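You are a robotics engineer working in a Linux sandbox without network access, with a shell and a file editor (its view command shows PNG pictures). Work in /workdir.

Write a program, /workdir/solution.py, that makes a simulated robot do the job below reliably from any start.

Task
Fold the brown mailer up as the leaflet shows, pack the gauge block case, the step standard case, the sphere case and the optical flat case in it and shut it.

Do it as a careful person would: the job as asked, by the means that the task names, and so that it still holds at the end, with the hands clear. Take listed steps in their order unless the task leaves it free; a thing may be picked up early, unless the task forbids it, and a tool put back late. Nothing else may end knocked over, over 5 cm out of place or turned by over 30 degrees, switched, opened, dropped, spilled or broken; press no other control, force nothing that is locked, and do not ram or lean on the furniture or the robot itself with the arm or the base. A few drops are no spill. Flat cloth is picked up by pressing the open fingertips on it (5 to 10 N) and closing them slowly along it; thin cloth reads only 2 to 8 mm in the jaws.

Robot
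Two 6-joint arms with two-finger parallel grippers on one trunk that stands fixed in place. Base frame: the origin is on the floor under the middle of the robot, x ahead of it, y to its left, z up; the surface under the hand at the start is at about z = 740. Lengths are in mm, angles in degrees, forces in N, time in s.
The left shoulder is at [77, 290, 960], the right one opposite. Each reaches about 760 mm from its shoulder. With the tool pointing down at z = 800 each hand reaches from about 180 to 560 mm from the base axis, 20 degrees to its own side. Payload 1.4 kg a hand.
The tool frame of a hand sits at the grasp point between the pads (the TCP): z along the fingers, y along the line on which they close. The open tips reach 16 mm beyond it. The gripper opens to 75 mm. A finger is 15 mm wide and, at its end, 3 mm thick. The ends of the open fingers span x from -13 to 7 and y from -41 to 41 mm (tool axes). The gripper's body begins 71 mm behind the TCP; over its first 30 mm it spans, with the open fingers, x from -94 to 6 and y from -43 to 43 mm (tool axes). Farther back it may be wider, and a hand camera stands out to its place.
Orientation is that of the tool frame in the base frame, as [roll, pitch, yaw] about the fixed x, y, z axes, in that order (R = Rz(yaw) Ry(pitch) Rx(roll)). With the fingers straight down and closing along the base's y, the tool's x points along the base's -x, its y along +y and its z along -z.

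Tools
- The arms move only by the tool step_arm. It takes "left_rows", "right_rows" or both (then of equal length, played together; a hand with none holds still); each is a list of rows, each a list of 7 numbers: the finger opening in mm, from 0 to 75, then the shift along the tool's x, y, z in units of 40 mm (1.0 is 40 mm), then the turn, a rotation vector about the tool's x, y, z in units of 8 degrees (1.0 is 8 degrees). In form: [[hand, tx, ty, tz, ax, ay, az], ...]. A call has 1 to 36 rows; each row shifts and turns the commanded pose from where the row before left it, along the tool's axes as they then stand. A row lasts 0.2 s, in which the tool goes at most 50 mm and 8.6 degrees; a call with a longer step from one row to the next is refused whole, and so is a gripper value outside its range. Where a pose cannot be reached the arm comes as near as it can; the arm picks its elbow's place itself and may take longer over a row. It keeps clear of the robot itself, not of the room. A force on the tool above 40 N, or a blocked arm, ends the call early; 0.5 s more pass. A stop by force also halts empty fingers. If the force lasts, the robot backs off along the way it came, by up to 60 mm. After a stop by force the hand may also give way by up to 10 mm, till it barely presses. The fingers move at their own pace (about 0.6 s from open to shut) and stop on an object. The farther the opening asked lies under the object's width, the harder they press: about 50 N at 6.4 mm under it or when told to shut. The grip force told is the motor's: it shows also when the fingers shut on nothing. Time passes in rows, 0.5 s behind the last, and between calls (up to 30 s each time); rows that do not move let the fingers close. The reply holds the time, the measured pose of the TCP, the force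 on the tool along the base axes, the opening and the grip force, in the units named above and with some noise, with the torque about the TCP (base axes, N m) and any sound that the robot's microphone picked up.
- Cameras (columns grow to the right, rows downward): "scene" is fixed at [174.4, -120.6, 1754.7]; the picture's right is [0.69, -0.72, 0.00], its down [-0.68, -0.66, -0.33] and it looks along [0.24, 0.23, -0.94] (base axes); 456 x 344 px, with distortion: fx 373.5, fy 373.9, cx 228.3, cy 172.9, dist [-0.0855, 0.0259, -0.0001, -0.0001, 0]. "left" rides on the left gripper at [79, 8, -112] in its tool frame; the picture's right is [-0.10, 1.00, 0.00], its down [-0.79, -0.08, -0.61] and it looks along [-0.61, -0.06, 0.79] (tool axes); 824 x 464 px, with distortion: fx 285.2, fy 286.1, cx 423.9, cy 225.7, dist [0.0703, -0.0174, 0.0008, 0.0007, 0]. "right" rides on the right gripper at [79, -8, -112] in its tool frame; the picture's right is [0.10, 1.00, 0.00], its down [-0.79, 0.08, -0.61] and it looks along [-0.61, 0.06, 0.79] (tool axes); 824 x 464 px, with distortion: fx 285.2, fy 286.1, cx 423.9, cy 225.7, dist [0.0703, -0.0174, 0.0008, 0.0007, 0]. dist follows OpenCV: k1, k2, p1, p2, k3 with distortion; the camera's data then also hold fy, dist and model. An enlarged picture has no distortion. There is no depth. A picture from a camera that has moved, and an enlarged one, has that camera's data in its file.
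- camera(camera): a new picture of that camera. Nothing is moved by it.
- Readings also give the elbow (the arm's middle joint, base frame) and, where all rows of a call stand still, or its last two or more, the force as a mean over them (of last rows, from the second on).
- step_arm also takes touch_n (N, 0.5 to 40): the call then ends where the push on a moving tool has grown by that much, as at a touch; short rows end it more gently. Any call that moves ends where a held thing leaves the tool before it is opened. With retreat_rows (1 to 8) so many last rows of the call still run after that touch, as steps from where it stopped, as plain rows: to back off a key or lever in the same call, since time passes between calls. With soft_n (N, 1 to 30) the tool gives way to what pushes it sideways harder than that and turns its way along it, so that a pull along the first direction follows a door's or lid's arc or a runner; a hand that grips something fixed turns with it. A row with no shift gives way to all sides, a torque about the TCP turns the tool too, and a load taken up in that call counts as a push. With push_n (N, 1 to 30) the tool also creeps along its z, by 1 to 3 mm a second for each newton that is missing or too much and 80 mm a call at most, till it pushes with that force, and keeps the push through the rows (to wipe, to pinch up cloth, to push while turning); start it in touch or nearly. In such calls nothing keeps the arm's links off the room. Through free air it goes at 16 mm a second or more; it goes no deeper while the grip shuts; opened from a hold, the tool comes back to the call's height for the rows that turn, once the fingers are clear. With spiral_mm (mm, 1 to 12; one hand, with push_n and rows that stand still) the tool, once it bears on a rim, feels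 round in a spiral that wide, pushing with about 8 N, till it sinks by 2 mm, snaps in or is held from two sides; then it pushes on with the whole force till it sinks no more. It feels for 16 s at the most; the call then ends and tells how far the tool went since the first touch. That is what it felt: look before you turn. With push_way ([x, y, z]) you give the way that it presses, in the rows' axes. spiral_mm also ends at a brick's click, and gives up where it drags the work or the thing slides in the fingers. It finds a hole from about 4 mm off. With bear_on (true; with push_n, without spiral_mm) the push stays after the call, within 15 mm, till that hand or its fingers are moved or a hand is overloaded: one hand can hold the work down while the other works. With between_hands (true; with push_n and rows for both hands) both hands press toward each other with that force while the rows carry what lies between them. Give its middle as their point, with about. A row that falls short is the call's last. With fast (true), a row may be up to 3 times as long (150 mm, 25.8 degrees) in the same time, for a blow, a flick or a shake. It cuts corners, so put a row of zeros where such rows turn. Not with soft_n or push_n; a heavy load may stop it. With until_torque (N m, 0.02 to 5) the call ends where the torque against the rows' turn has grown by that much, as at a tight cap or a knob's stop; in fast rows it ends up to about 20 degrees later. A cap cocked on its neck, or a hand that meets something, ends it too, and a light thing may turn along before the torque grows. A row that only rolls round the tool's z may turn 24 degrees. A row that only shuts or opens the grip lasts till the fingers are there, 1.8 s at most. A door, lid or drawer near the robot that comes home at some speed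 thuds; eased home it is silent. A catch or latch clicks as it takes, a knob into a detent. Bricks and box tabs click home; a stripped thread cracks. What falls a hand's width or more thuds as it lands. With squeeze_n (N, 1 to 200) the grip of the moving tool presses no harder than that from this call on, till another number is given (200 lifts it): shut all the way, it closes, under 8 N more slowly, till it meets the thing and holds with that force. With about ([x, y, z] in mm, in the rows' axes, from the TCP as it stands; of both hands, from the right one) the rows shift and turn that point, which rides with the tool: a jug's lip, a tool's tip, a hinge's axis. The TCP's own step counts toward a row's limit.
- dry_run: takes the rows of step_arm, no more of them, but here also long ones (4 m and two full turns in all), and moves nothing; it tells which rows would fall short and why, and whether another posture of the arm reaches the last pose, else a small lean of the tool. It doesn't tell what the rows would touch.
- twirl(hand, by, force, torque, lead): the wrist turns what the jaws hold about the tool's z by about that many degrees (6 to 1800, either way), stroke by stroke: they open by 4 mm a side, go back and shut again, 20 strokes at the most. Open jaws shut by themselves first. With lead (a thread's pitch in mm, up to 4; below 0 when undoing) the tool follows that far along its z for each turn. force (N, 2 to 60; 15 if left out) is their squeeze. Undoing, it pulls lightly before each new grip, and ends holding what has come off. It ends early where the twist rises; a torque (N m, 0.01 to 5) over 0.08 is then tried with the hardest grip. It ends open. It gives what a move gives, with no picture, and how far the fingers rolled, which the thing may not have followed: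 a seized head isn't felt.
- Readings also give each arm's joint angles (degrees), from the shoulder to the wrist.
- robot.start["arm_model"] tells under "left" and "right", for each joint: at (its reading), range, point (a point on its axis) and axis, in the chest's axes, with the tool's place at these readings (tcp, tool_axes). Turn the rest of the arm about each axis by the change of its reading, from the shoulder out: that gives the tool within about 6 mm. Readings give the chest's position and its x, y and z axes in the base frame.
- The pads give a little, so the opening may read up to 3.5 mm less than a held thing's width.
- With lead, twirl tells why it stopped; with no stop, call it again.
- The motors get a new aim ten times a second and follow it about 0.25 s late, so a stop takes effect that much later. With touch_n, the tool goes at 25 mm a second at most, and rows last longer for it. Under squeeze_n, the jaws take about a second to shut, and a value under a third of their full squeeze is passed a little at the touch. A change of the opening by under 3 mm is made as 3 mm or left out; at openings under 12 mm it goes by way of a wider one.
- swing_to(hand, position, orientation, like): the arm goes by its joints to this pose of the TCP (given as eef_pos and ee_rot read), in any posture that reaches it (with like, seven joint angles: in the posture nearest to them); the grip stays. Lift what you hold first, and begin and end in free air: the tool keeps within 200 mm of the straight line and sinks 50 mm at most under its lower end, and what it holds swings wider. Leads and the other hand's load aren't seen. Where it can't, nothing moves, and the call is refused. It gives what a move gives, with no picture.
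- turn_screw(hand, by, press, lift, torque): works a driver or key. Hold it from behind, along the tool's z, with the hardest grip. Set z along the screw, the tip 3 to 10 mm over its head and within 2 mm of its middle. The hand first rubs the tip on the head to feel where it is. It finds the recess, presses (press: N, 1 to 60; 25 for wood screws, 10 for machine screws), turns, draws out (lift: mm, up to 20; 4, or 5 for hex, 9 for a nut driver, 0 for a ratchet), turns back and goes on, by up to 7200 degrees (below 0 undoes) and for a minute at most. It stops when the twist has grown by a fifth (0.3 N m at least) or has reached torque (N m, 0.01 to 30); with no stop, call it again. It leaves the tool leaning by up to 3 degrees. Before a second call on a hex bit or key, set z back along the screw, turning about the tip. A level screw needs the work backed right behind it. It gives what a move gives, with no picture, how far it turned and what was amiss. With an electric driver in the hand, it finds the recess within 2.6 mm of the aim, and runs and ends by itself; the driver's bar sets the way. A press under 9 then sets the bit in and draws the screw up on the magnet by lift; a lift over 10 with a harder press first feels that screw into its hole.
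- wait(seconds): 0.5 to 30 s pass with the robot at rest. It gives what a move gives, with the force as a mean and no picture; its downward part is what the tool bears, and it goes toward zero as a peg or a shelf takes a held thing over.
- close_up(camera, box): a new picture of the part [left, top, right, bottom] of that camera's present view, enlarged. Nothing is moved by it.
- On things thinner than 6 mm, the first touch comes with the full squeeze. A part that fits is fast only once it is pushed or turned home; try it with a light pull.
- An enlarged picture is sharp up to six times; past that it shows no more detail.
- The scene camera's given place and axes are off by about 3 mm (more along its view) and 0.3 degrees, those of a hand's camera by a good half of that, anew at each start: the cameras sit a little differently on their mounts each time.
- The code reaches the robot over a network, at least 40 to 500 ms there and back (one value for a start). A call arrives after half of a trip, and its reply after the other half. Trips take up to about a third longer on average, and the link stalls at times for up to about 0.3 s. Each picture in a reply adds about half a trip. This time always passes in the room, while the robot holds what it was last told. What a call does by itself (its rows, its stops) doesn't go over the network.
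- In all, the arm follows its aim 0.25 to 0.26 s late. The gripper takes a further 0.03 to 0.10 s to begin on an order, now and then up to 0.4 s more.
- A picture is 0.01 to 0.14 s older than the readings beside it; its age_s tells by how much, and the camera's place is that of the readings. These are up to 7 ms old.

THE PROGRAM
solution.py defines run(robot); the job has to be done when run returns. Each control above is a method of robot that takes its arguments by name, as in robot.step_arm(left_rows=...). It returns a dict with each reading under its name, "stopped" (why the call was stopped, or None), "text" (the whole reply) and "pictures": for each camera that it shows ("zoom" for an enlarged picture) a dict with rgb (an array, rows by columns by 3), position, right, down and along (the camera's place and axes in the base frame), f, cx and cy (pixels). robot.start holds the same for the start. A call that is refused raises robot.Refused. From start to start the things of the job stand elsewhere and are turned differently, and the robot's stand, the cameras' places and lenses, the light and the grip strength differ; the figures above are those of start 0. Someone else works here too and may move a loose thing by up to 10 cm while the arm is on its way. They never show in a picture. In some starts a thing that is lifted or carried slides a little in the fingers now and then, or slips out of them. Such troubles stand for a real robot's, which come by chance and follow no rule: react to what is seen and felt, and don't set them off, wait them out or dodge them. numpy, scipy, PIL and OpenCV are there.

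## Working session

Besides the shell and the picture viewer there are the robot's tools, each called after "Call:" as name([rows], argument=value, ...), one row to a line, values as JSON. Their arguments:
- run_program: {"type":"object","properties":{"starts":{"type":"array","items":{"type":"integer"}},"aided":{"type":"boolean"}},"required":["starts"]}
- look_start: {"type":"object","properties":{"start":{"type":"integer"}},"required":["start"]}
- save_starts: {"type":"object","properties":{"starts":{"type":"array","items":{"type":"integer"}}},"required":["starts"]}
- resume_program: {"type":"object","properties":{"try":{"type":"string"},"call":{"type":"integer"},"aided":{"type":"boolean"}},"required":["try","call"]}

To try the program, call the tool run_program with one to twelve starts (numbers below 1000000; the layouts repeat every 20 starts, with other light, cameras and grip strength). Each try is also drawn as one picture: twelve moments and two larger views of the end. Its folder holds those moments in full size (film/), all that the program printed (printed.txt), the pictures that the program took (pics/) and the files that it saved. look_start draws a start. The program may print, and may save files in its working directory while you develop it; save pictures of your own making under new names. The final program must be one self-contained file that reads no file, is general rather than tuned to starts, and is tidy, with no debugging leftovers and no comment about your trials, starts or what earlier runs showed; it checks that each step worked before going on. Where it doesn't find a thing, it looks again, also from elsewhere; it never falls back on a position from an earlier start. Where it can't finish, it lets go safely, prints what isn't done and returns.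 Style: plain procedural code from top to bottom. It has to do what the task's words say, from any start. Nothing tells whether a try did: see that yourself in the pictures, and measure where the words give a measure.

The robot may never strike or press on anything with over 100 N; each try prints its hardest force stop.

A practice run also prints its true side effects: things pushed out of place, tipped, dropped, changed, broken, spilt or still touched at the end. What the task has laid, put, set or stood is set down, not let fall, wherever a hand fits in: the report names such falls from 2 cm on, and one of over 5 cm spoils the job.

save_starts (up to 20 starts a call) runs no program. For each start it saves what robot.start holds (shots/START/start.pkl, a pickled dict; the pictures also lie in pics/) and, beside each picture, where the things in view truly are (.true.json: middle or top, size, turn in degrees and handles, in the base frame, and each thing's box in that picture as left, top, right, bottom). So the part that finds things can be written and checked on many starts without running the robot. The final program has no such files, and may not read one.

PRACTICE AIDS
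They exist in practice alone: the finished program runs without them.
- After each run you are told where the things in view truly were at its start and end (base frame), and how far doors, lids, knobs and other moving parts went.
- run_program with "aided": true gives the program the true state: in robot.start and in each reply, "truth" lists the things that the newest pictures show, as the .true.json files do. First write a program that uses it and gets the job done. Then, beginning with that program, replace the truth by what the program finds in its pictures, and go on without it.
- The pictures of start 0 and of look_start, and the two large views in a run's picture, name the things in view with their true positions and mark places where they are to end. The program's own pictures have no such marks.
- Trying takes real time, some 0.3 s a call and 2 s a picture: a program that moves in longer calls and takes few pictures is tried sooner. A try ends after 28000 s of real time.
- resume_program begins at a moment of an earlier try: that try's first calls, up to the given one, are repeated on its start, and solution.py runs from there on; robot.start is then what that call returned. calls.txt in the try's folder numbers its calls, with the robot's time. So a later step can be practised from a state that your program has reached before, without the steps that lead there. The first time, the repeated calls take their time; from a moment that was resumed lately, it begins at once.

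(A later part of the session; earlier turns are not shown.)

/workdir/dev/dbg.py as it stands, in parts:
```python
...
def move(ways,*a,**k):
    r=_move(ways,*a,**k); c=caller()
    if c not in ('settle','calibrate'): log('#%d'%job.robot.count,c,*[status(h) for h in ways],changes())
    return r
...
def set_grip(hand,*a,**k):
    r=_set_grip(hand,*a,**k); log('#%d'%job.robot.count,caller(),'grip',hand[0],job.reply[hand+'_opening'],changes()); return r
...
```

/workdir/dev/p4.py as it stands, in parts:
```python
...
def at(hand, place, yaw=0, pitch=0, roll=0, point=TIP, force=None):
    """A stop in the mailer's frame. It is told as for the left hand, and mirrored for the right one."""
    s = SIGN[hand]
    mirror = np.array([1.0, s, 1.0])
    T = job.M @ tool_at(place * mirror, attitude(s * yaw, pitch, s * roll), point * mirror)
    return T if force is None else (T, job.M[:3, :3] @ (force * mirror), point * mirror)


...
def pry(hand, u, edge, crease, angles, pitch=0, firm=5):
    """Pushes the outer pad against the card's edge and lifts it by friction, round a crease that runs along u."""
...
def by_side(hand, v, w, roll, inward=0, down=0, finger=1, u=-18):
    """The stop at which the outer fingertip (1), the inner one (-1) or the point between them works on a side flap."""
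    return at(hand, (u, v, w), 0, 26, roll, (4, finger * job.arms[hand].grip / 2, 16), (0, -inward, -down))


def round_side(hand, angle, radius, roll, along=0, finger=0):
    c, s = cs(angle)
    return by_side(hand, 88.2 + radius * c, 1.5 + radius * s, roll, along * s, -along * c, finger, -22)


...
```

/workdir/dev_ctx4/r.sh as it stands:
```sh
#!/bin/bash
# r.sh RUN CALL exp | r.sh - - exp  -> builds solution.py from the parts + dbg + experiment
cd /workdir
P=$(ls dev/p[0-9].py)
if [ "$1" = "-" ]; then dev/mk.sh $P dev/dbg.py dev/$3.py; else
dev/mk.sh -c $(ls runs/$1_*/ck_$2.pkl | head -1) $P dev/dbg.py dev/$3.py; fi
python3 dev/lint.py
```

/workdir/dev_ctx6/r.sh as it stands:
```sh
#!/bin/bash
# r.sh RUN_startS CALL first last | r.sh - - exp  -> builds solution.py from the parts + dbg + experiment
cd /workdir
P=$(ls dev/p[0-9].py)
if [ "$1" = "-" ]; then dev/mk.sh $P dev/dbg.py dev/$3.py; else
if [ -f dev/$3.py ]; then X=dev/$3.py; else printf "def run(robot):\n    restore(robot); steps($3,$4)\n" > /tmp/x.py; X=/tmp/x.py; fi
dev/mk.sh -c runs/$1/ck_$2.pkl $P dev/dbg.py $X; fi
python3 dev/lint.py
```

```bash
cd /workdir; cat dev/p4.py
```

```text
# ---------------------------------------------------------------- working on the mailer

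TIP, HEEL = (0, 0, 16), (5, 0, 16)
# Where the mailer has to lie for the arms to start a wall and to swing it over, and for all the rest.
WALL_PLACES = {'back': [on_table(345, -22, 2)] * 2, 'front': [on_table(440, -40, -1), on_table(432, -48, 8)]}
BOX_PLACE = on_table(390, 0, 0)


def cs(degrees):
    return np.cos(np.radians(degrees)), np.sin(np.radians(degrees))


def angle_of(crease):
    return job.angles.get(crease, 0.0)


def at(hand, place, yaw=0, pitch=0, roll=0, point=TIP, force=None):
    """A stop in the mailer's frame. It is told as for the left hand, and mirrored for the right one."""
    s = SIGN[hand]
    mirror = np.array([1.0, s, 1.0])
    T = job.M @ tool_at(place * mirror, attitude(s * yaw, pitch, s * roll), point * mirror)
    return T if force is None else (T, job.M[:3, :3] @ (force * mirror), point * mirror)


def shifted(T, by):
    return pose(T[:3, 3] + by, T[:3, :3])


def ready(hand):
    return at(hand, (-40, 200, 130), -70, 20)


def lookout(hand):
    return tool_at([job.M[0, 3] - 30, job.M[1, 3] + SIGN[hand] * 215, TABLE + 205], attitude(-15 * SIGN[hand], 5))


def lift(*hands, by=100):
    """Takes the load off the hands and raises them."""
    aims = {hand: job.arms[hand].aim for hand in hands}
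    move({hand: [T, shifted(T, by * UP)] for hand, T in aims.items()})


def survey(*loose, hands=HANDS):
    """Looks at the mailer from the sides, and fits its pose and its creases. The loose ones were just worked on."""
    for hand in hands:
        job.arms[hand].grip = 0
    for attempt in range(3):
        move({hand: [shifted(lookout(hand), (40 * attempt, 0, 0))] * 2 for hand in hands}, step=40)
        for hand in hands:
            resync(hand)
        views, expected = [look(hand) for hand in hands], (job.M, job.angles)
        fit_mailer(views, loose)
        if disagreement(views) > 0.06:
            job.M, job.angles = expected
            search_mailer(views, 120, 40)
            fit_mailer(views, loose if attempt == 0 else tuple(dict.fromkeys([*loose, *job.angles])))
        if disagreement(views) < 0.06 + 0.02 * attempt:
            return
        job.M, job.angles = expected
    raise Unfinished('the mailer was lost from sight, or is out of shape')


def hold(hand, u, v, yaw=-80, pitch=25, roll=0, force=20, brace=0):
    """Pins the card to the table with the fingertips."""
    move({hand: [at(hand, (u, v, w), yaw, pitch, roll, HEEL) for w in (100, 30, 14)]})
    settle(hand, within=2)
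    move({hand: [at(hand, (u, v, 3), yaw, pitch, roll, HEEL, (0, 0, -f)) for f in (0, 2)]}, step=3)
    job.hold = at(hand, (u, v, 3), yaw, pitch, roll, HEEL, (0, -brace, -force))
    move({hand: job.hold}, step=12)


def work(hand, way, step=8, **options):
    """Moves one hand while the other holds the mailer. Card that slips in the fingers ends the call and takes the load
    off both hands: then the hold is renewed and the hand goes on."""
    for _ in range(5):
        if move({hand: way}, step, **options) or 'left the tool' not in (job.reply['stopped'] or ''):
            return
        move({OTHER[hand]: job.hold}, step=12)


def hold_floor(hand, force, brace=0):
    job.arms[hand].grip = 0
    hold(hand, -14, 33, 0, 27, -15, force, brace)


def drag(goal):
    """Slides the mailer toward a pose on the table, with the fingertips on its flat side flaps."""
    ways = {}
    for hand in HANDS:
        seats = [(v, yaw, at(hand, (0, v, 3), yaw, 22, 0, HEEL)) for v, yaw in ((180, -90), (178, -60), (172, -30))]
        room, v, yaw = max((min(ease(hand, T), ease(hand, goal @ invert(job.M) @ T)), v, yaw) for v, yaw, T in seats)
        if room > 3 and angle_of(hand + ' outer') < 25:
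            job.arms[hand].grip = 70
            hold(hand, 0, v, yaw, 22, force=10)
            stops = [blend(job.M, goal, s) @ invert(job.M) @ job.hold[0] for s in (0, 0.25, 0.5, 0.75, 1, 1, 1)]
            pull = 3 * unit((stops[-1] - stops[0])[:3, 3] + 1e-6) + SIGN[hand] * job.M[:3, 1] / 2
            ways[hand] = [(T, pull - 10 * UP, HEEL) for T in stops] + [(stops[-1], -10 * UP, HEEL)]
    if ways:
        move(ways, step=15)
        job.M = blend(job.M, goal, 0.9)
        lift(*ways)


def bring_to(goal):
    """Slides the mailer to where the arms can work on it."""
    for attempt in range(6):
        far, turned = apart(job.M, goal)
        if far < 9 + attempt and turned < 2.5 + attempt / 4:
            return
        drag(blend(job.M, goal, 1 + min(0.12, 10 / far)))
        survey()
    if apart(job.M, goal)[0] > 25:
        raise Unfinished('the mailer does not slide')


def pry(hand, u, edge, crease, angles, pitch=0, firm=5):
    """Pushes the outer pad against the card's edge and lifts it by friction, round a crease that runs along u."""
    def spot(v, w, force=None):
        return at(hand, (u, v, w), 0, pitch * (1 + min(w, 40) / 50), -10, (pitch / 5, 37.5, 16), force)

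    job.arms[hand].grip = 75
    move({hand: [spot(edge + 12, 120), spot(edge + 8, 45), spot(edge + 8, 45)]})
    if not glance(hand):
        return False
    move({hand: [spot(edge + 6, 25), spot(edge + 6, 10)]})
    settle(hand)
    move({hand: [spot(edge + 6, 0), spot(edge + 6, 0, (0, 0, -4))]}, step=3)
    way = [spot(edge, 0, (0, -f, -4)) for f in (2, 4, 6, 8, 8, 8)]
    for angle in angles:
        (c, s), push = cs(angle), np.interp(angle, (15, 40), (firm, 5))
        way.append(spot(crease + (edge - crease) * c, (edge - crease) * s, (0, -push * c - s, c - push * s)))
    move({hand: way})
    job.robot.wait(seconds=5)
    return True


# ---------------------------------------------------------------- the front and the back wall

def on_ear(wall, angle, ear, slant, camera, press=None, off=0):
    """The stop at which the left fingers lie in the plane of a wall's left ear, slanted toward the wall's crease.
    The camera is on the crease's side (1) or on the far side (-1)."""
    out, (c, s) = PANELS[wall][2][0], cs(slant)
    x, z = camera * np.array([-out * c, s, 0]), np.array([-out * s, -c, 0])
    radius = 35 if slant * camera > 0 else 25
    frame = job.M @ panel_frames({wall: angle, f'left {wall} ear': ear})[f'left {wall} ear']
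    T = frame @ tool_at((out * (54 + radius), 110 + off, THICK / 2), np.c_[x, np.cross(z, x), z])
    return T if press is None else (T, -press * UP, carry(invert(T) @ job.M, (out * 50, 80, 0)))


def beside(T, v, w):
    return shifted(T, job.M[:3, :3] @ (0, v, w))


def grip_ear(way):
    """Slips the open fingers over an ear along a way and takes it by its faces. Tells whether it is in the jaws."""
    job.arms['left'].grip = 36
    move({'left': [blend(beside(way[0], 5, 60), ready('left'), 0.25), way[0]]})
    settle('left')
    move({'left': [*way[1:], way[-1]]}, step=10)
    set_grip('left', 0, squeeze_n=200)
    return job.reply['left_opening'] > 1.2


def let_go_ear():
    T = job.arms['left'].aim
    move({'left': T})
    set_grip('left', 30)
    move({'left': [beside(T, 40, 8), blend(beside(T, 60, 70), ready('left'), 0.25), ready('left')]})


def start_wall(wall):
    """Pries the left ear of a flat wall up, and lifts the wall by it so far that it stays off the table."""
    out, ear = PANELS[wall][2][0], f'left {wall} ear'
    low, swung = ((0, 1), 54) if wall == 'back' else ((30, -1), 62)
    job.arms['right'].grip = 0
    hold('right', out * 77, 70)
    if angle_of(ear) < 14:
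        if not pry('left', out * 77, 134, 85, (5, 10, 15, 22, 30, 40, 50, 55)):
            lift(*HANDS)
            return
        move({'left': at('left', (out * 77, 150, 60), 0, 0, -10, (0, 37.5, 16))})
    gripped = grip_ear([beside(on_ear(wall, 0, 52, *low), v, w) for v, w in ((45, 5), (38, -3), (6, -3), (0, 1))])
    lift('right')
    move({'right': ready('right')}, step=40)
    if gripped:
        move({'left': [on_ear(wall, angle, 52, *low, 5) for angle in (0, 10, 20, 30, 40, 50, swung, swung)]})
        job.robot.wait(seconds=10)
        move({'left': [on_ear(wall, angle, 42, *low, 3) for angle in (45, 35, 30)]})
        job.angles.update({wall: 28, ear: 30})
    let_go_ear()


def swing_wall(wall):
    """Takes a wall by its left ear and folds it far over, so that it springs back to upright."""
    ear, rest = f'left {wall} ear', angle_of(wall)
    bent = 35 if rest < 45 else angle_of(ear)

    def swing(*angles):
        move({'left': [on_ear(wall, angle, np.interp(angle, (rest, 90, 150), (bent, 0, -14)), 28, 1,
                              np.interp(angle, (21, 150), (5, 8))) for angle in angles]})

    move({hand: ready(hand) for hand in HANDS}, step=40)
    if grip_ear([on_ear(wall, rest, bent, 28, 1, off=off) for off in (42, 0)]):
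        swing(rest, *[angle for angle in (45, 70) if angle > rest], 90, 110, 130, 143, 143)
        job.robot.wait(seconds=10)
        swing(130, 110, 100, 92)
        job.angles.update({wall: 76, ear: 0})
    let_go_ear()


def raise_wall(wall):
    for _ in range(7):
        if angle_of(wall) > 66:
            return
        started = angle_of(wall) > 14
        bring_to(WALL_PLACES[wall][int(started)])
        (swing_wall if started else start_wall)(wall)
        survey(wall, f'left {wall} ear')
    raise Unfinished(f'the {wall} wall does not stand')


# ---------------------------------------------------------------- the ears

def behind_ear(hand, wall, ear, push=True):
    """The stop at which the fingertips bear on the outer face of an ear."""
    out = PANELS[wall][2][0]
    frame = panel_frames({wall: 82, f'left {wall} ear': ear})[f'left {wall} ear']
    radius, height, pitch, roll = [np.interp(ear, (0, 45, 90, 160), values) for values in
                                   ((40, 38, 35, 34), (31, 26, 18, 14), (52, 49, 46, 45), (18, 22, 22, 22))]
    force = frame[:3, 2] * (0.4 + ear / 200) if push else None
    return at(hand, carry(frame, (out * (54 + height), 85 + radius, -3.5)), -90, pitch, out * roll, TIP, force)


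def fold_ear(hand, wall):
    job.arms[hand].grip = 0
    first = shifted(behind_ear(hand, wall, 0, False), job.M[:3, 0] * PANELS[wall][2][0] * 23)
    side = job.M[:3, 1] * SIGN[hand]
    move({hand: [blend(shifted(first, 50 * side + 70 * UP), ready(hand), 0.25), shifted(first, 30 * side + 8 * UP), first]})
    move({hand: [behind_ear(hand, wall, ear) for ear in (0, 22, 45, 67, 90, 110, 130, 155, 155)]}, step=15)
    job.robot.wait(seconds=10)
    move({hand: [behind_ear(hand, wall, ear, ear > 120) for ear in (150, 130, 110, 90, 70)]}, step=20)
    move({hand: shifted(job.arms[hand].aim, 50 * side + 70 * UP)})
    job.angles[f'{hand} {wall} ear'] = 88


def nudge_front(hand):
    """Pushes the front wall upright from outside."""
    def spot(u, w, force=None):
        return at(hand, (u, 65, w), -60, 35, 5, TIP, force)

    job.arms[hand].grip = 0
    move({hand: [spot(-95, 110), spot(-90, 38)]})
    move({hand: [spot(-70, 38, (0.5, 0, 0)), spot(-61, 38, (1.5, 0, 0)), spot(-61, 38, (1.5, 0, 0))]}, step=10)
    move({hand: [spot(-90, 38), spot(-95, 110)]})


def nudge_back(hand):
    """Pulls the back wall upright by the lid's far end."""
    def spot(u, v, w=183):
        return at(hand, (u, v, w), -90, 55)

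    lean = 54 + 185 / np.tan(np.radians(angle_of('back')))
    job.arms[hand].grip = 75
    move({hand: [spot(lean - 20, 170, 200), spot(lean, 110), spot(lean, 50)]})
    move({hand: [spot(-15, 50), spot(-15, 50)]}, step=20)
    move({hand: [spot(62, 50), spot(62, 110), spot(30, 170, 200)]})


def ears_out(hand):
    """The walls whose ear on a hand's side is plainly not folded in."""
    return [wall for wall in ('front', 'back') if angle_of(f'{hand} {wall} ear') + 2 * job.doubt.get(f'{hand} {wall} ear', 0) < 68]


def fold_ears():
    for hand in HANDS:
        for _ in range(3):
            walls = ears_out(hand)
            if walls:
                bring_to(BOX_PLACE)
                hold_floor(OTHER[hand], 14)
                move({hand: ready(hand)}, step=40)
                for wall in walls:
                    fold_ear(hand, wall)
                lift(OTHER[hand])
                survey('front', 'back', *[f'{hand} {wall} ear' for wall in walls])
        if ears_out(hand):
            raise Unfinished(f'an ear on the {hand} does not stay in')


def square_walls(hand):
    """Sets the front and the back wall upright where they lean, so that the ears lie low enough for the side flaps."""
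    for _ in range(3):
        leaning = [nudge for wall, nudge in (('back', nudge_back), ('front', nudge_front)) if angle_of(wall) < 79.5]
        if not leaning:
            return
        hold_floor(OTHER[hand], 14)
        for nudge_wall in leaning:
            move({hand: ready(hand)}, step=40)
            nudge_wall(hand)
        lift(OTHER[hand])
        survey('front', 'back')


# ---------------------------------------------------------------- the side walls

def by_side(hand, v, w, roll, inward=0, down=0, finger=1, u=-18):
    """The stop at which the outer fingertip (1), the inner one (-1) or the point between them works on a side flap."""
    return at(hand, (u, v, w), 0, 26, roll, (4, finger * job.arms[hand].grip / 2, 16), (0, -inward, -down))


def round_side(hand, angle, radius, roll, along=0, finger=0):
    c, s = cs(angle)
    return by_side(hand, 88.2 + radius * c, 1.5 + radius * s, roll, along * s, -along * c, finger, -22)


def side_creases(hand):
    return [f'{hand} {crease}' for crease in ('outer', 'top', 'inner')]


def pinches(hand):
    return 1.2 < job.reply[hand + '_opening'] < 6


def catch_side(hand, lifted):
    """Pries a side flap up unless it is lifted, slips a finger under it and pinches its end. Tells whether it is caught."""
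    arm = job.arms[hand]
    if not lifted:
        if not pry(hand, -8, 208, 150, (5, 10, 15, 22, 30, 38, 44), 15, 7.5):
            return False
        move({hand: [by_side(hand, *s, u=-12) for s in ((204, 58, -10), (226, 45, -20), (230, 20, -30))]}, step=20)
    arm.grip = 50
    move({hand: [by_side(hand, 228, w, -58, u=-22) for w in ((8,) if not lifted else (120, 8))]})
    settle(hand)
    move({hand: [by_side(hand, v, 2.5, -58, inward, 0.5, u=-22) for v, inward in ((222, 0), (205, 0.5), (185, 0.5), (185, 0.5))]}, step=8)
    move({hand: [round_side(hand, angle, 98, roll, 0, 1) for angle, roll in ((12, -56), (26, -52))]}, step=12)
    arm.grip = 0
    work(hand, [round_side(hand, 30, 96, -52)] * 5, 12, squeeze_n=200)
    return pinches(hand)


def crease_side(hand):
    """Creases the outer wall by the flap's end, then takes the flap by its root and creases the wall's top. Tells
    whether the flap stayed in the fingers."""
    arm = job.arms[hand]
    work(hand, [round_side(hand, angle, 96, angle - 90, 2.5) for angle in (42, 60, 75, 85, 85)], 12)
    job.robot.wait(seconds=5)
    work(hand, [round_side(hand, angle, 96, angle - 87, along) for angle, along in ((65, 1.5), (50, 0), (50, 0))], 12)
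    set_grip(hand, 40)
    move({hand: round_side(hand, 49, 55, -35)}, step=12)
    settle(hand)
    arm.grip = 0
    work(hand, [round_side(hand, 49, 55, -35)] * 5)
    if not pinches(hand):
        return False
    work(hand, [round_side(hand, 52, 55, -15, 1), round_side(hand, 50, 56, 0)], squeeze_n=25)
    work(hand, [round_side(hand, *s) for s in ((40, 57, 3, -1), (20, 58, 8, -2))])
    work(hand, [by_side(hand, *s, 0, 3, 0, -22) for s in ((146, 5, 12), (145.5, 4, 22), (145.5, 4, 22))], squeeze_n=200)
    job.robot.wait(seconds=10)
    creased, arm.grip = pinches(hand), 25
    work(hand, [by_side(hand, *s, finger=0) for s in ((145.5, 6, 15), (140, 40, 5), (135, 115, 0))], 15)
    return creased


def roll_side(hand):
    """Stands the outer wall up and rolls the flap over the ears into the box."""
    arm = job.arms[hand]
    arm.grip = 55
    move({hand: [by_side(hand, *s, -1) for s in ((175, 110, -30, 0, 0), (160, 76, -40, 0, 0), (120, 76, -40, 1, 0),
                                                 (90, 78, -40, 1.5, 0.5))]}, step=15)
    for v, w, roll, arm.grip, inward, down in ((116, 40, -40, 50, 2, 0.5), (100, 46, -40, 42, 2.5, 1), (89.7, 46, -40, 35, 2.5, 1),
                                               (89.7, 37, -36, 31, 2.5, 3), (89.7, 28, -20, 28, 2.5, 5), (89.7, 16, 0, 25, 2.5, 5)):
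        work(hand, by_side(hand, v, w, roll, inward, down))


def lock_side(hand):
    """Pinches a rolled wall flat and presses its tabs into their slots, till they click."""
    def pinch(down, squeeze):
        work(hand, [by_side(hand, 84.8, 15, 0, 0, down, 0)] * 5, squeeze_n=squeeze)

    for squeeze, down in ((9, 18), (11, 22), (14, 26)):
        job.arms[hand].grip = 0
        pinch(0, 200)
        pinch(-7, 200)
        pinch(0, 200)
        pinch(0, squeeze)
        pinch(down, squeeze)
        pinch(0, squeeze)
        if job.heard.count('click') >= 2:
            break
    set_grip(hand, 30, squeeze_n=200)


def fold_side(hand):
    creases, job.heard = side_creases(hand), ''
    for _ in range(7):
        if angle_of(creases[1]) < 45 and angle_of(OTHER[hand] + ' outer') < 25:
            bring_to(BOX_PLACE)
        square_walls(hand)
        hold_floor(OTHER[hand], 20, 3.5)
        if angle_of(creases[1]) > 45 or crease_side(hand):
            roll_side(hand)
            lock_side(hand)
            job.angles.update(zip(creases, (90, 85, 95)))
        lift(hand)
        lift(OTHER[hand])
        if 'click' in job.heard:
            job.angles.update(front=88, back=88)
            survey('back', creases[0])
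            if angle_of(creases[0]) > 80:
                return
        else:
            survey(*creases, 'front', 'back')
    raise Unfinished(f'the {hand} side wall did not lock')
```

Call:
resume_program(try="067_start7", call=410, aided=true)

```text
start 7: the program ran to its end; ended at 856 s after 25 calls; force stops 2, the hardest at 40 N; side effects: cal box is still touched; picture: runs/068_start7/film.png
truly, at the start (base frame, mm): brown mailer middle [309.0, 15.0, 741.0], turned -68.0 degrees; gauge block case middle [275.0, 268.0, 750.0], turned -159.0 degrees; brown mailer inside top [312.0, 16.0, 743.0], turned -68.0 degrees; step standard case middle [410.0, 301.0, 749.0], turned -40.0 degrees; sphere case middle [494.0, -179.0, 752.0], turned 74.0 degrees; optical flat case middle [297.0, -245.0, 749.0], turned 89.0 degrees; brown mailer left back ear middle [343.0, 146.0, 741.0], turned to 0.0 degrees (shut 90.0, open 0.0); brown mailer right front ear middle [274.0, -117.0, 741.0], turned to -0.0 degrees (shut 90.0, open 0.0); brown mailer right outer wall middle [353.0, -94.0, 741.0], turned to -0.0 degrees (shut 90.0, open 0.0); brown mailer right wall top middle [365.0, -124.0, 741.0], turned to 0.0 degrees (shut 90.0, open 0.0); brown mailer left lid wing middle [424.0, 168.0, 741.0], turned to 0.0 degrees (shut 90.0, open 0.0); brown mailer right inner wall middle [377.0, -153.0, 741.0], turned to 0.0 degrees (shut 90.0, open 0.0); brown mailer left outer wall middle [264.0, 124.0, 741.0], turned to -0.0 degrees (shut 90.0, open 0.0); brown mailer left wall top middle [252.0, 153.0, 741.0], turned to 0.0 degrees (shut 90.0, open 0.0); brown mailer back wall middle [386.0, 46.0, 741.0], turned to -0.0 degrees (shut 90.0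, open 0.0); brown mailer left inner wall middle [240.0, 183.0, 741.0], turned to 0.0 degrees (shut 90.0, open 0.0)
truly, at the end (base frame, mm): brown mailer middle [388.0, -10.0, 741.0], turned -90.0 degrees; gauge block case middle [531.0, 231.0, 750.0], turned -90.0 degrees; brown mailer inside top [392.0, -10.0, 743.0], turned -90.0 degrees; step standard case middle [529.0, 310.0, 749.0], turned -90.0 degrees; sphere case middle [551.0, -225.0, 752.0], turned 89.0 degrees; optical flat case middle [530.0, -300.0, 749.0], turned -89.0 degrees; brown mailer front wall middle [330.0, -10.0, 770.0], turned to 82.3 degrees (shut 90.0, open 0.0); brown mailer right inner wall middle [387.0, -192.0, 742.0], turned to -0.4 degrees (shut 90.0, open 0.0); brown mailer left back ear middle [423.0, 75.0, 773.0], turned to 89.6 degrees (shut 90.0, open 0.0); brown mailer right wall top middle [387.0, -160.0, 742.0], turned to -0.3 degrees (shut 90.0, open 0.0); brown mailer left outer wall middle [388.0, 107.0, 742.0], turned to 0.0 degrees (shut 90.0, open 0.0); brown mailer back wall middle [447.0, -11.0, 770.0], turned to 80.6 degrees (shut 90.0, open 0.0); brown mailer right outer wall middle [387.0, -128.0, 742.0], turned to 0.4 degrees (shut 90.0, open 0.0); brown mailer right front ear middle [353.0, -95.0, 772.0], turned to 89.6 degrees (shut 90.0, open 0.0); brown mailer left wall top middle [389.0, 140.0, 742.0], turned to 0.1 degrees (shut 90.0, open 0.0); brown mailer right back ear middle [422.0, -96.0, 773.0], turned to 88.8 degrees (shut 90.0, open 0.0)
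truly, parts that move: brown mailer left back ear turns from 90 (shut) to 0 (open) degrees: 0 at the start, -10.4 to 150.5 on the way, 89.6 at the end; brown mailer right front ear turns from 90 (shut) to 0 (open) degrees: -0 at the start, -7.4 to 150.7 on the way, 89.6 at the end; brown mailer right outer wall turns from 90 (shut) to 0 (open) degrees: -0 at the start, -0 to 5.8 on the way, 0.4 at the end; brown mailer right wall top turns from 90 (shut) to 0 (open) degrees: 0 at the start, -0.5 to 13.1 on the way, -0.3 at the end; brown mailer left lid wing turns from 90 (shut) to 0 (open) degrees: 0 at the start, 0 to 0.1 on the way, 0 at the end; brown mailer right inner wall turns from 90 (shut) to 0 (open) degrees: 0 at the start, -0.5 to 12.7 on the way, -0.4 at the end; brown mailer left outer wall turns from 90 (shut) to 0 (open) degrees: -0 at the start, -0 to 1.1 on the way, 0 at the end; brown mailer left wall top turns from 90 (shut) to 0 (open) degrees: 0 at the start, -0.2 to 0.2 on the way, 0.1 at the end
 STOPPED 433 stopped in row 6 (right hand): the force on the tool passed its limit at 40 N (the readings are from after the
caught False
```

```bash
cd /workdir; cat runs/068_start7/log.txt | cut -c1-330; cat dev/dbg.py
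```

```text
#411 hold l(-14,33,13) e(0,-0,-1) F(0,-0,-0) o0.0 back=81 M(387,-11,1,0) front=82 ga(531,231,10,0) Lbaear=90 Lfrear=90 op(530,-300,9,1) Rbaear=89 Rfrear=90 sp(551,-225,12,179) st(529,310,9,0)
#412 hold l(-15,34,2) e(-1,1,-1) F(1,-1,-3) o0.0 
#413 hold l(-17,33,2) e(-3,-0,-1) F(0,-3,-20) o0.0 
#414 pry r(-6,-179,52) e(-1,0,-1) F(1,1,-0) o74.9 
#415 GLANCE (-0.8,-0.3,-0.3) True
#416 pry r(-5,-176,18) e(0,1,0) F(3,0,0) o74.9 
#419 pry r(-9,-214,0) e(-1,0,0) F(0,0,-3) o74.9 
#420 pry r(-10,-207,0) e(-2,1,0) F(0,8,-4) o74.9 
#421 pry r(-10,-207,0) e(-2,1,0) F(-0,8,-5) o74.9 
#422 pry r(-10,-207,4) e(-2,1,-1) F(0,7,2) o74.9 Rout=2
#423 pry r(-10,-206,10) e(-2,1,0) F(-1,7,0) o74.9 Rinn=2 Rtop=2
#424 pry r(-10,-206,15) e(-2,0,0) F(-1,7,0) o74.9 Rinn=4 Rtop=4
#425 pry r(-10,-204,20) e(-2,-1,-1) F(-3,7,0) o74.9 Rinn=7 Rtop=7
#426 pry r(-11,-203,27) e(-3,-3,-2) F(-3,6,-1) o74.9 Rinn=10 Rtop=10
#427 pry r(-10,-201,33) e(-2,-5,-2) F(-3,5,-0) o74.9 Rout=5
#428 pry r(-11,-198,39) e(-3,-6,-2) F(-1,5,-1) o74.9 Rinn=13 Rtop=13
#430 catch_side r(-12,-230,20) e(0,-0,0) F(1,-0,-0) o74.9 Rinn=-0 Rout=0 Rtop=-0
#431 catch_side r(-21,-229,9) e(1,-1,1) F(1,-1,0) o50.0 
STOPPED 433 stopped in row 6 (right hand): the force on the tool passed its limit at 40 N (the readings are from after the stop); the commanded pose is now the measured one
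#433 catch_side r(-17,-201,24) e(0,0,0) F(1,0,1) o50.0 
#434 catch_side r(-23,-175,44) e(-1,2,-0) F(-1,-0,0) o50.0 
#435 catch_side r(-24,-170,49) e(-2,2,-1) F(-0,1,-1) o0.0 


# ================= development helpers
import pickle, base64, time, zlib, sys, traceback
np.set_printoptions(precision=1, suppress=True, linewidth=200)
SHORT={'front wall':'front','back wall':'back','outer wall':'outer','inner wall':'inner','wall top':'top','lid wing':'wing','tuck flap':'tuck','lid flap':'tuck'}
RAW=[]; CMDS=[]; LOGF=[]; LOG=[]; AIMS=[]
def log(*a):
    if not LOGF: LOGF.append(open('log.txt','w'))
    print(*a,file=LOGF[0]); LOGF[0].flush()
def truth():
    out={}
    for t in job.reply.get('truth',[]):
        n=t['name'].replace('brown mailer ','')
        for a,b in SHORT.items(): n=n.replace(a,b)
        out[n]=t
    return out
def abbr(k): return k if ' ' not in k else k[0].upper()+''.join(w[:2] if i<len(k.split())-2 else w[:3] for i,w in enumerate(k.split()[1:]))
SEEN={}
def changes():
    out=[]
    for k,v in sorted(truth().items()):
        if 'now' in v: val=np.array([v['now']]); txt='%s=%.0f'%(abbr(k),v['now'])
        elif 'centre' in v and (k=='brown mailer' or k.endswith('case')):
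            val=np.r_[v['centre'],v['yaw'],v.get('tilt',0)]; txt='%s(%d,%d,%d,%d%s)'%('M' if k[0]=='b' else k[:2],*v['centre'][:2],v['centre'][2]-740,(v['yaw']+270)%360-180,' t%d'%v['tilt'] if v.get('tilt') else '')
        else: continue
        if np.abs(val-SEEN.get(k,0*val)).max()>1.4: SEEN[k]=val; out.append(txt)
    return ' '.join(out)
def save():
    pickle.dump((job.robot.count,{k:v for k,v in vars(job).items() if k not in ('robot','reply')}),open('ck_%d.pkl'%job.robot.count,'wb'))
def caller():
    f=sys._getframe(2)
    while f.f_code.co_name in ('go','swing','pinch','<lambda>','work','split'): f=f.f_back
    return f.f_code.co_name
def fmt(v): return '('+','.join('%.0f'%x for x in v)+')'
def status(hand):
    arm=job.arms[hand]; pt=arm.load[3:] if arm.load[3:].any() else TIP; M=getattr(job,'M',np.eye(4))
    T=invert(M)@where(hand); A=invert(M)@arm.aim
    return '%s%s e%s F%s o%.1f'%(hand[0],fmt(carry(T,pt)),fmt(carry(T,pt)-carry(A,pt)),fmt(-M[:3,:3].T@job.reply[hand+'_force']),job.reply[hand+'_opening'])
_move=move
def move(ways,*a,**k):
    r=_move(ways,*a,**k); c=caller()
    if c not in ('settle','calibrate'): log('#%d'%job.robot.count,c,*[status(h) for h in ways],changes())
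    return r
_play=play
def play(commands,**k):
    r=_play(commands,**k); CMDS.append((job.robot.count,{h:(a.command,a.adrift) for h,a in job.arms.items()})); return r
_set_grip=set_grip
def set_grip(hand,*a,**k):
    r=_set_grip(hand,*a,**k); log('#%d'%job.robot.count,caller(),'grip',hand[0],job.reply[hand+'_opening'],changes()); return r
_command_for=command_for
def command_for(arm,T,load):
    AIMS.append((job.robot.count,getattr(job,'tag',''),arm is job.arms['left'],T,arm.grip)); return _command_for(arm,T,load)
_look=look
def look(camera):
    v=_look(camera)
    LOG.append(dict(count=job.robot.count,camera=camera,position=list(v.picture['position']),C=v.C,truth=truth(),tag=caller(),M=getattr(job,'M',None),angles=dict(job.angles),opening=job.reply.get(camera+'_opening'),tints=dict(job.tints),cases=dict(job.cases)))
    return v
def xyz(M): return '(%.1f,%.1f,%.1f)'%(M[0,3],M[1,3],vector_of(M[:3,:3])[2])
_fit_mailer=fit_mailer
def fit_mailer(views,loose):
    t0=time.time(); _fit_mailer(views,loose); t=truth(); m=t.get('brown mailer')
    log('#%d'%job.robot.count,'FIT',xyz(job.M),'true'+fmt((*m['centre'][:2],m['yaw']+90)) if m else '','dis %.3f'%disagreement(views),
        *['%s=%.0f~%.0f%s'%(abbr(k),a,job.doubt[k],'[%.0f]'%t[k]['now'] if k in t else '') for k,a in job.angles.items()],'%.1fs'%(time.time()-t0))
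_survey=survey
def survey(*a,**k):
    _survey(*a,**k); save()
_glance=glance
def glance(hand):
    M=job.M; r=_glance(hand); log('#%d'%job.robot.count,'GLANCE',xyz(invert(M)@job.M),r); return r
_fit_errors=fit_errors
def fit_errors(arm):
    r=_fit_errors(arm)
    if len(r)>1: log('CALIB',r,'e',arm.errors[:18],'seat',arm.seat[:2,3])
    return r
_fit_case=fit_case
def fit_case(view,name,*a):
    T,q=_fit_case(view,name,*a); t=truth().get(name)
    if caller()!='spot_case': log('#%d'%job.robot.count,'CASE',name[:6],caller(),T[:3,3],'%.0f tilt %.0f q %.2f'%(vector_of(T[:3,:3])[2],np.degrees(np.arccos(min(1,T[2,2]))),q),t and (t['centre'],t['yaw']+90,t['tilt']))
    return T,q
class Counting:
    def __init__(s,robot,count=0): s.robot=robot; s.start=robot.start; s.Refused=robot.Refused; s.count=count
    def __getattr__(s,name):
        f=getattr(s.robot,name)
        def g(**k):
            s.count+=1; r=f(**k)
            if name=='step_arm': RAW.append((s.count,{k:v for k,v in r.items() if k.startswith(('left_','right_'))},r.get('stopped')))
            if r.get('heard'): log('HEARD',s.count,r['heard'])
            if 'truth' in r and hasattr(job,'reply'): job.reply['truth']=r['truth']
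            if r.get('stopped') and 'as was asked' not in r['stopped']: print(' STOPPED',s.count,r['stopped'][:110]); log('STOPPED',s.count,r['stopped'][:200])
            for key in r if not r.get('stopped') else ():
                if not ('joints allow' in key or 'times; it has' in key or 'mean force' in key or key in ('taken','stops so far','heard','t','stopped','text','pictures','truth','chest position','chest axes') or key.split('_')[-1] in ('pos','rot','force','torque','opening','joint angles','elbow')): log('NOTE',s.count,key,':',str(r[key])[:200])
            return r
        return g
def restore(robot):
    count,state=pickle.loads(zlib.decompress(base64.b64decode(min(globals()['STATES'].items(),key=lambda kv:abs(kv[0]-robot.start['t']))[1])))
    vars(job).update(state); job.robot=Counting(robot,count); job.reply=robot.start
def steps(first=0,last=99):
    done=[]
    try:
        for k,(name,step) in list(enumerate(STEPS))[first:last+1]:
            job.tag=name; log('=====',k,name,'call',job.robot.count); done.append('%d@%d'%(k,job.robot.count)); step(); save()
        print('DONE',*done)
    except Unfinished as e: print('FAILED',job.robot.count,e,*done)
    except Exception: print('CRASH',job.robot.count,traceback.format_exc()[-700:],*done)
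    pickle.dump(LOG,open('views.pkl','wb')); pickle.dump(AIMS,open('aims.pkl','wb')); pickle.dump((RAW,CMDS),open('raw.pkl','wb'))
```

View /workdir/runs/068_start7/film.png

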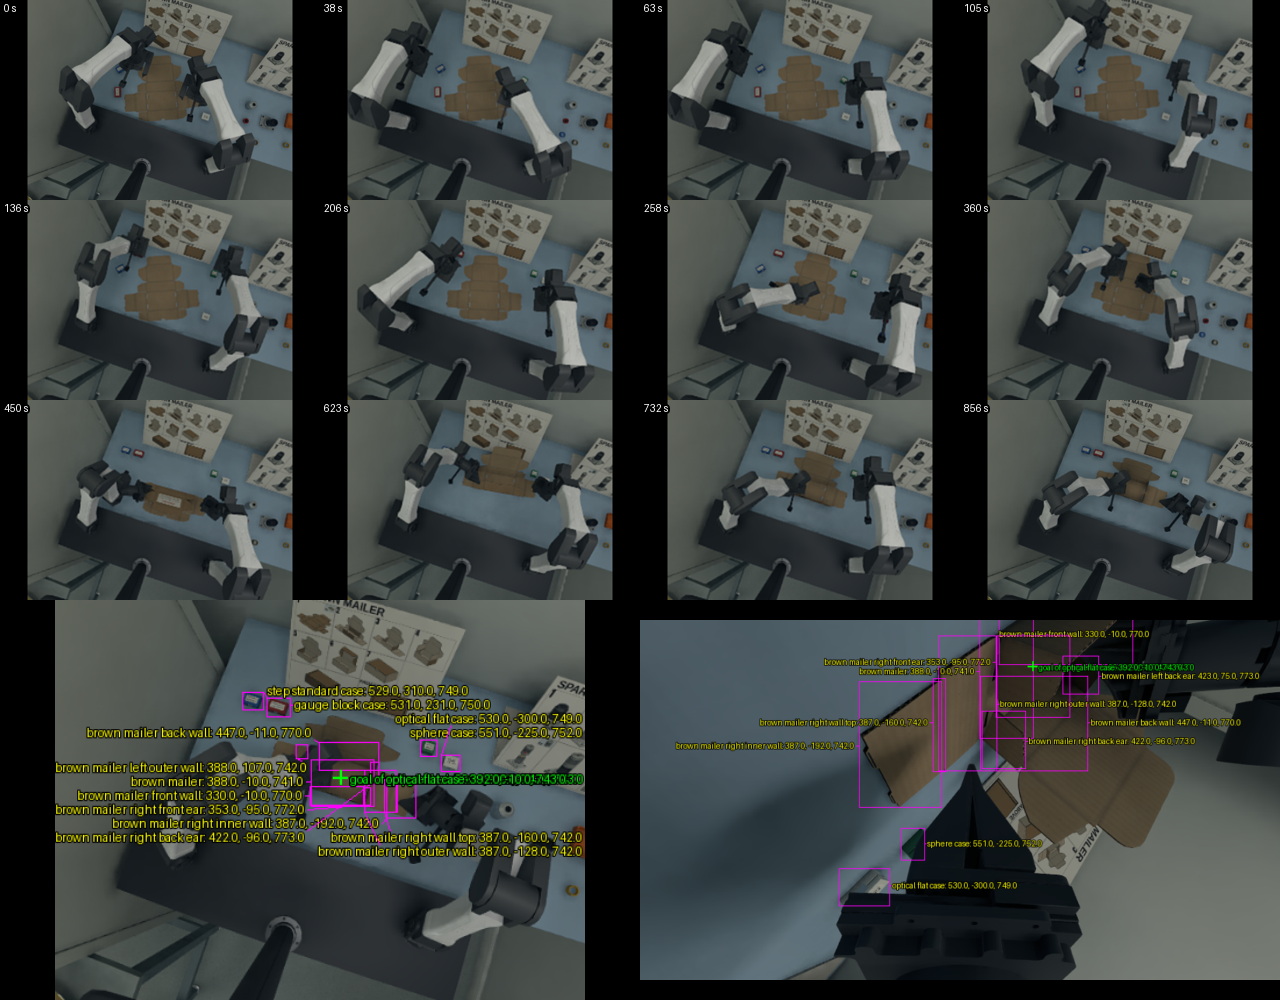

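```bash
cd /workdir; python - <<'E'
s=open('dev/p4.py').read()
s=s.replace('''def pry(hand, u, edge, crease, angles, pitch=0, firm=5):
    """Pushes the outer pad against the card's edge and lifts it by friction, round a crease that runs along u."""
    def spot(v, w, force=None):
        return at(hand, (u, v, w), 0, pitch * (1 + min(w, 40) / 50), -10, (pitch / 5, 37.5, 16), force)
''','''def pry(hand, u, edge, crease, angles, pitch=0, firm=5, bending=1):
    """Pushes the outer pad against the card's edge and lifts it by friction, round a crease that runs along u."""
    def spot(v, w, force=None, roll=-10):
        return at(hand, (u, v, w), 0, pitch * (1 + min(w, 40) / 50), roll, (pitch / 5, 37.5, 16), force)
''')
s=s.replace('''        way.append(spot(crease + (edge - crease) * c, (edge - crease) * s, (0, -push * c - s, c - push * s)))
''','''        way.append(spot(crease + (edge - crease) * c, (edge - crease) * s,
                        (0, -push * c - bending * s, bending * c - push * s), np.interp(angle, (55, 80), (-10, -25))))
''')
s=s.replace('''        if not pry(hand, -8, 208, 150, (5, 10, 15, 22, 30, 38, 44), 15, 7.5):
            return False
        move({hand: [by_side(hand, *s, u=-12) for s in ((204, 58, -10), (226, 45, -20), (230, 20, -30))]}, step=20)
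''','''        if not pry(hand, -8, 208, 150, (5, 10, 15, 22, 30, 40, 50, 60, 70, 80, 80), 15, 7.5, 2):
            return False
        move({hand: [by_side(hand, *s, u=-12) for s in ((170, 76, -25), (215, 58, -30), (230, 25, -40))]}, step=20)
''')
s=s.replace('''    move({hand: [by_side(hand, v, 2.5, -58, inward, 0.5, u=-22) for v, inward in ((222, 0), (205, 0.5), (185, 0.5), (185, 0.5))]}, step=8)
''','''    move({hand: by_side(hand, 185, 7, -58, u=-22)}, step=8)
''')
s=s.replace('''    set_grip(hand, 40)
    move({hand: round_side(hand, 49, 55, -35)}, step=12)''','''    set_grip(hand, 75)
    move({hand: round_side(hand, 49, 55, -35)}, step=12)''')
open('dev/p4.py','w').write(s)
E
cat dev/r.sh; dev/r.sh 067_start7:410,067_start1:443,067_start14:419 x1
```

```text
#!/bin/bash
# r.sh - exp | r.sh RUN:CALL[,RUN:CALL...] first last | r.sh RUN:CALL[,...] exp  -> builds solution.py from the parts + dbg + experiment
cd /workdir
P=$(ls dev/p[0-9].py)
if [ "$1" = "-" ]; then dev/mk.sh $P dev/dbg.py dev/$2.py; else
if [ -f dev/$2.py ]; then X=dev/$2.py; else printf "def run(robot):\n    restore(robot); steps($2,$3)\n" > /tmp/x.py; X=/tmp/x.py; fi
dev/mk.sh -c $1 $P dev/dbg.py $X; fi
python3 dev/lint.py
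built 1751 lines
```

Call:
resume_program(try="067_start7", call=410, aided=true)

```text
start 7: the program ran to its end; ended at 939 s after 60 calls; force stops 0; side effects: cal box is still touched; picture: runs/069_start7/film.png
truly, at the start (base frame, mm): brown mailer middle [309.0, 15.0, 741.0], turned -68.0 degrees; gauge block case middle [275.0, 268.0, 750.0], turned -159.0 degrees; brown mailer inside top [312.0, 16.0, 743.0], turned -68.0 degrees; step standard case middle [410.0, 301.0, 749.0], turned -40.0 degrees; sphere case middle [494.0, -179.0, 752.0], turned 74.0 degrees; optical flat case middle [297.0, -245.0, 749.0], turned 89.0 degrees; brown mailer left back ear middle [343.0, 146.0, 741.0], turned to 0.0 degrees (shut 90.0, open 0.0); brown mailer right front ear middle [274.0, -117.0, 741.0], turned to -0.0 degrees (shut 90.0, open 0.0); brown mailer right outer wall middle [353.0, -94.0, 741.0], turned to -0.0 degrees (shut 90.0, open 0.0); brown mailer right wall top middle [365.0, -124.0, 741.0], turned to 0.0 degrees (shut 90.0, open 0.0); brown mailer left lid wing middle [424.0, 168.0, 741.0], turned to 0.0 degrees (shut 90.0, open 0.0); brown mailer right inner wall middle [377.0, -153.0, 741.0], turned to 0.0 degrees (shut 90.0, open 0.0); brown mailer left outer wall middle [264.0, 124.0, 741.0], turned to -0.0 degrees (shut 90.0, open 0.0); brown mailer left wall top middle [252.0, 153.0, 741.0], turned to 0.0 degrees (shut 90.0, open 0.0); brown mailer back wall middle [386.0, 46.0, 741.0], turned to -0.0 degrees (shut 90.0, open 0.0); brown mailer left inner wall middle [240.0, 183.0, 741.0], turned to 0.0 degrees (shut 90.0, open 0.0)
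truly, at the end (base frame, mm): brown mailer middle [390.0, -9.0, 741.0], turned -89.0 degrees; gauge block case middle [531.0, 231.0, 750.0], turned -90.0 degrees; brown mailer inside top [394.0, -9.0, 743.0], turned -89.0 degrees; step standard case middle [529.0, 310.0, 749.0], turned -90.0 degrees; sphere case middle [551.0, -225.0, 752.0], turned 89.0 degrees; optical flat case middle [530.0, -300.0, 749.0], turned -89.0 degrees; brown mailer right front ear middle [360.0, -94.0, 770.0], turned to 89.5 degrees (shut 90.0, open 0.0); brown mailer right outer wall middle [391.0, -97.0, 771.0], turned to 89.6 degrees (shut 90.0, open 0.0); brown mailer right inner wall middle [391.0, -90.0, 772.0], turned to 98.4 degrees (shut 90.0, open 0.0); brown mailer right wall top middle [391.0, -94.0, 800.0], turned to 80.8 degrees (shut 90.0, open 0.0); brown mailer left front ear middle [357.0, 76.0, 770.0], turned to 89.3 degrees (shut 90.0, open 0.0); brown mailer front wall middle [335.0, -10.0, 770.0], turned to 87.6 degrees (shut 90.0, open 0.0); brown mailer right back ear middle [423.0, -94.0, 770.0], turned to 89.5 degrees (shut 90.0, open 0.0); brown mailer left back ear middle [420.0, 77.0, 770.0], turned to 89.3 degrees (shut 90.0, open 0.0); brown mailer left outer wall middle [388.0, 109.0, 742.0], turned to 0.6 degrees (shut 90.0, open 0.0); brown mailer back wall middle [445.0, -8.0, 771.0], turned to 87.6 degrees (shut 90.0, open 0.0)
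truly, parts that move: brown mailer left back ear turns from 90 (shut) to 0 (open) degrees: 0 at the start, 0 to 89.7 on the way, 89.3 at the end; brown mailer right front ear turns from 90 (shut) to 0 (open) degrees: -0 at the start, -0 to 97.5 on the way, 89.5 at the end; brown mailer right outer wall turns from 90 (shut) to 0 (open) degrees: -0 at the start, -0.1 to 91.3 on the way, 89.6 at the end; brown mailer right wall top turns from 90 (shut) to 0 (open) degrees: 0 at the start, -0.3 to 96.7 on the way, 80.8 at the end; brown mailer left lid wing turns from 90 (shut) to 0 (open) degrees: 0 at the start, 0 to 0 on the way, 0 at the end; brown mailer right inner wall turns from 90 (shut) to 0 (open) degrees: 0 at the start, -9.4 to 111.5 on the way, 98.4 at the end; brown mailer left outer wall turns from 90 (shut) to 0 (open) degrees: -0 at the start, -0 to 0.8 on the way, 0.6 at the end; brown mailer left wall top turns from 90 (shut) to 0 (open) degrees: 0 at the start, 0 to 0.1 on the way, 0 at the end
caught True
 STOPPED 455 stopped in row 3 (right hand): the held thing left the tool; the commanded pose is now the measured one
click, click
```

```bash
cd /workdir; cat runs/069_start7/log.txt | cut -c1-230
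```

```text
#411 hold l(-14,33,14) e(0,-0,-0) F(0,0,0) o0.0 back=81 M(387,-11,1,0) front=82 ga(531,231,10,0) Lbaear=90 Lfrear=90 op(530,-300,9,1) Rbaear=89 Rfrear=90 sp(551,-225,12,179) st(529,310,9,0)
#412 hold l(-14,34,2) e(-0,1,-1) F(-0,0,-2) o0.0 
#413 hold l(-16,32,2) e(-2,-1,-1) F(-0,-4,-22) o0.0 
#414 pry r(-5,-180,52) e(0,-0,-0) F(-0,0,-1) o74.9 
#415 GLANCE (-0.8,-0.4,-0.3) True
#416 pry r(-5,-176,18) e(-0,1,0) F(2,1,-0) o74.9 
#417 pry r(-9,-213,0) e(-1,1,0) F(-0,-1,-4) o74.9 
#418 pry r(-11,-206,0) e(-3,2,0) F(0,9,-4) o74.9 
#419 pry r(-11,-206,0) e(-3,2,0) F(1,9,-5) o74.9 
#420 pry r(-10,-207,5) e(-2,1,-0) F(-2,7,0) o74.9 Rout=2
#421 pry r(-10,-207,10) e(-2,1,0) F(-2,7,0) o74.9 Rinn=2 Rtop=2
#422 pry r(-10,-206,14) e(-2,0,-1) F(1,8,2) o74.9 Rinn=4 Rtop=4
#423 pry r(-10,-204,21) e(-2,-1,-1) F(-1,7,0) o74.9 Rinn=7 Rtop=7
#424 pry r(-11,-202,28) e(-3,-2,-1) F(-1,6,-1) o74.9 Rinn=11 Rtop=11
#425 pry r(-11,-199,35) e(-3,-5,-2) F(-1,5,-1) o74.9 Rinn=13 Rout=4 Rtop=14
#426 pry r(-11,-193,42) e(-3,-6,-3) F(-1,5,-1) o74.9 Rinn=17 Rout=1 Rtop=23
#427 pry r(-11,-186,48) e(-3,-7,-2) F(2,5,-4) o74.9 Rinn=22 Rtop=29
#428 pry r(-11,-180,52) e(-3,-10,-2) F(-1,4,-4) o74.9 Rinn=27 Rtop=31
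#429 pry r(-11,-177,54) e(-3,-17,-3) F(-0,6,-7) o74.9 Rinn=31
#430 pry r(-11,-177,54) e(-3,-17,-3) F(0,6,-6) o74.9 
#432 catch_side r(-13,-230,24) e(-1,0,-1) F(0,-1,-0) o74.9 Rinn=13 Rtop=13
#433 catch_side r(-23,-228,8) e(-1,-0,-0) F(1,-0,-2) o50.0 
#434 catch_side r(-23,-186,7) e(-1,-1,-0) F(-0,0,-1) o50.0 
#435 catch_side r(-24,-178,42) e(-2,-2,-2) F(-1,0,2) o50.0 Rinn=18 Rout=10 Rtop=20
#436 catch_side r(-22,-177,45) e(0,-6,-5) F(1,2,-1) o2.4 M(388,-8,1,0) Rinn=12 Rout=15 Rtop=14
#437 crease_side r(-20,-92,105) e(2,4,8) F(4,3,-4) o2.4 Rinn=-7 Rout=86 Rtop=7
#439 crease_side r(-19,-153,79) e(3,-3,4) F(2,4,-5) o2.4 Rinn=-3 Rout=45 Rtop=12
#440 crease_side grip r 74.9 
#441 crease_side r(-23,-125,42) e(-1,-1,-1) F(0,0,0) o74.9 
#443 crease_side r(-21,-125,43) e(1,-1,-0) F(1,2,-1) o2.4 Rout=46
#444 crease_side r(-20,-119,49) e(2,6,5) F(1,1,-3) o2.4 Rinn=2 Rout=56 Rtop=31
#445 crease_side r(-19,-140,24) e(3,3,2) F(0,0,-4) o2.8 Rinn=5 Rout=22 Rtop=71
#446 crease_side r(-20,-141,12) e(2,4,8) F(0,1,-8) o2.4 Rinn=7 Rout=9 Rtop=95
#448 crease_side r(-17,-133,117) e(1,2,2) F(-0,-1,-0) o25.2 Rinn=2 Rtop=56
#449 roll_side r(-18,-88,78) e(0,2,0) F(1,1,-1) o55.3 Rinn=5 Rout=59 Rtop=75
#450 roll_side r(-18,-111,43) e(-0,5,3) F(1,1,-2) o50.0 Rout=69 Rtop=77
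#451 roll_side r(-18,-96,48) e(-0,4,2) F(0,3,-1) o42.3 Rout=79 Rtop=71
#452 roll_side r(-18,-87,49) e(-0,3,3) F(1,2,-2) o35.3 Rbaear=93 Rfrear=94 Rinn=3 Rout=91 Rtop=62
#453 roll_side r(-18,-86,44) e(0,4,7) F(2,2,-4) o31.5 Rbaear=96 Rfrear=98 Rinn=12 Rtop=73
#454 roll_side r(-15,-86,36) e(3,4,8) F(1,4,-8) o26.6 Rinn=55 Rtop=78
STOPPED 455 stopped in row 3 (right hand): the held thing left the tool; the commanded pose is now the measured one
#455 roll_side r(-9,-76,34) e(0,0,0) F(-0,1,-1) o24.1 M(391,-9,1,1) Rbaear=94 Rfrear=94 Rinn=75
#456 roll_side l(-15,34,1) e(-1,1,-2) F(-2,-2,-18) o0.0 Rbaear=92 Rfrear=92 Rinn=73
#457 roll_side r(-15,-86,17) e(3,3,1) F(-2,3,-4) o24.1 Rinn=83 Rtop=79
#458 lock_side r(-14,-83,17) e(4,2,2) F(-0,0,-2) o8.4 Rbaear=90 Rfrear=90 Rinn=111 Rtop=69
#459 lock_side r(-14,-84,17) e(4,1,2) F(-1,1,4) o8.4 
#460 lock_side r(-14,-83,17) e(4,2,2) F(-1,-1,-1) o8.4 
#461 lock_side r(-15,-83,17) e(3,2,2) F(-0,0,-0) o9.1 
#462 lock_side r(-17,-81,16) e(1,4,1) F(-2,-0,-15) o9.1 Rinn=104 Rtop=76
#463 lock_side r(-15,-83,16) e(3,2,1) F(-1,-0,-0) o9.1 
#464 lock_side r(-15,-83,16) e(3,2,1) F(-1,1,-1) o8.4 
#465 lock_side r(-15,-84,16) e(3,1,1) F(1,0,6) o8.4 
#466 lock_side r(-15,-82,16) e(3,2,1) F(-1,-0,-1) o8.4 back=83
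#467 lock_side r(-16,-83,16) e(2,2,1) F(1,1,0) o9.1 
HEARD 468 click, click
#468 lock_side r(-19,-82,14) e(-1,3,-1) F(-1,0,-18) o9.1 back=87 front=87 Rinn=100 Rtop=81
#469 lock_side r(-15,-83,15) e(3,2,0) F(-1,1,1) o9.1 
#470 lock_side grip r 30.1 
```

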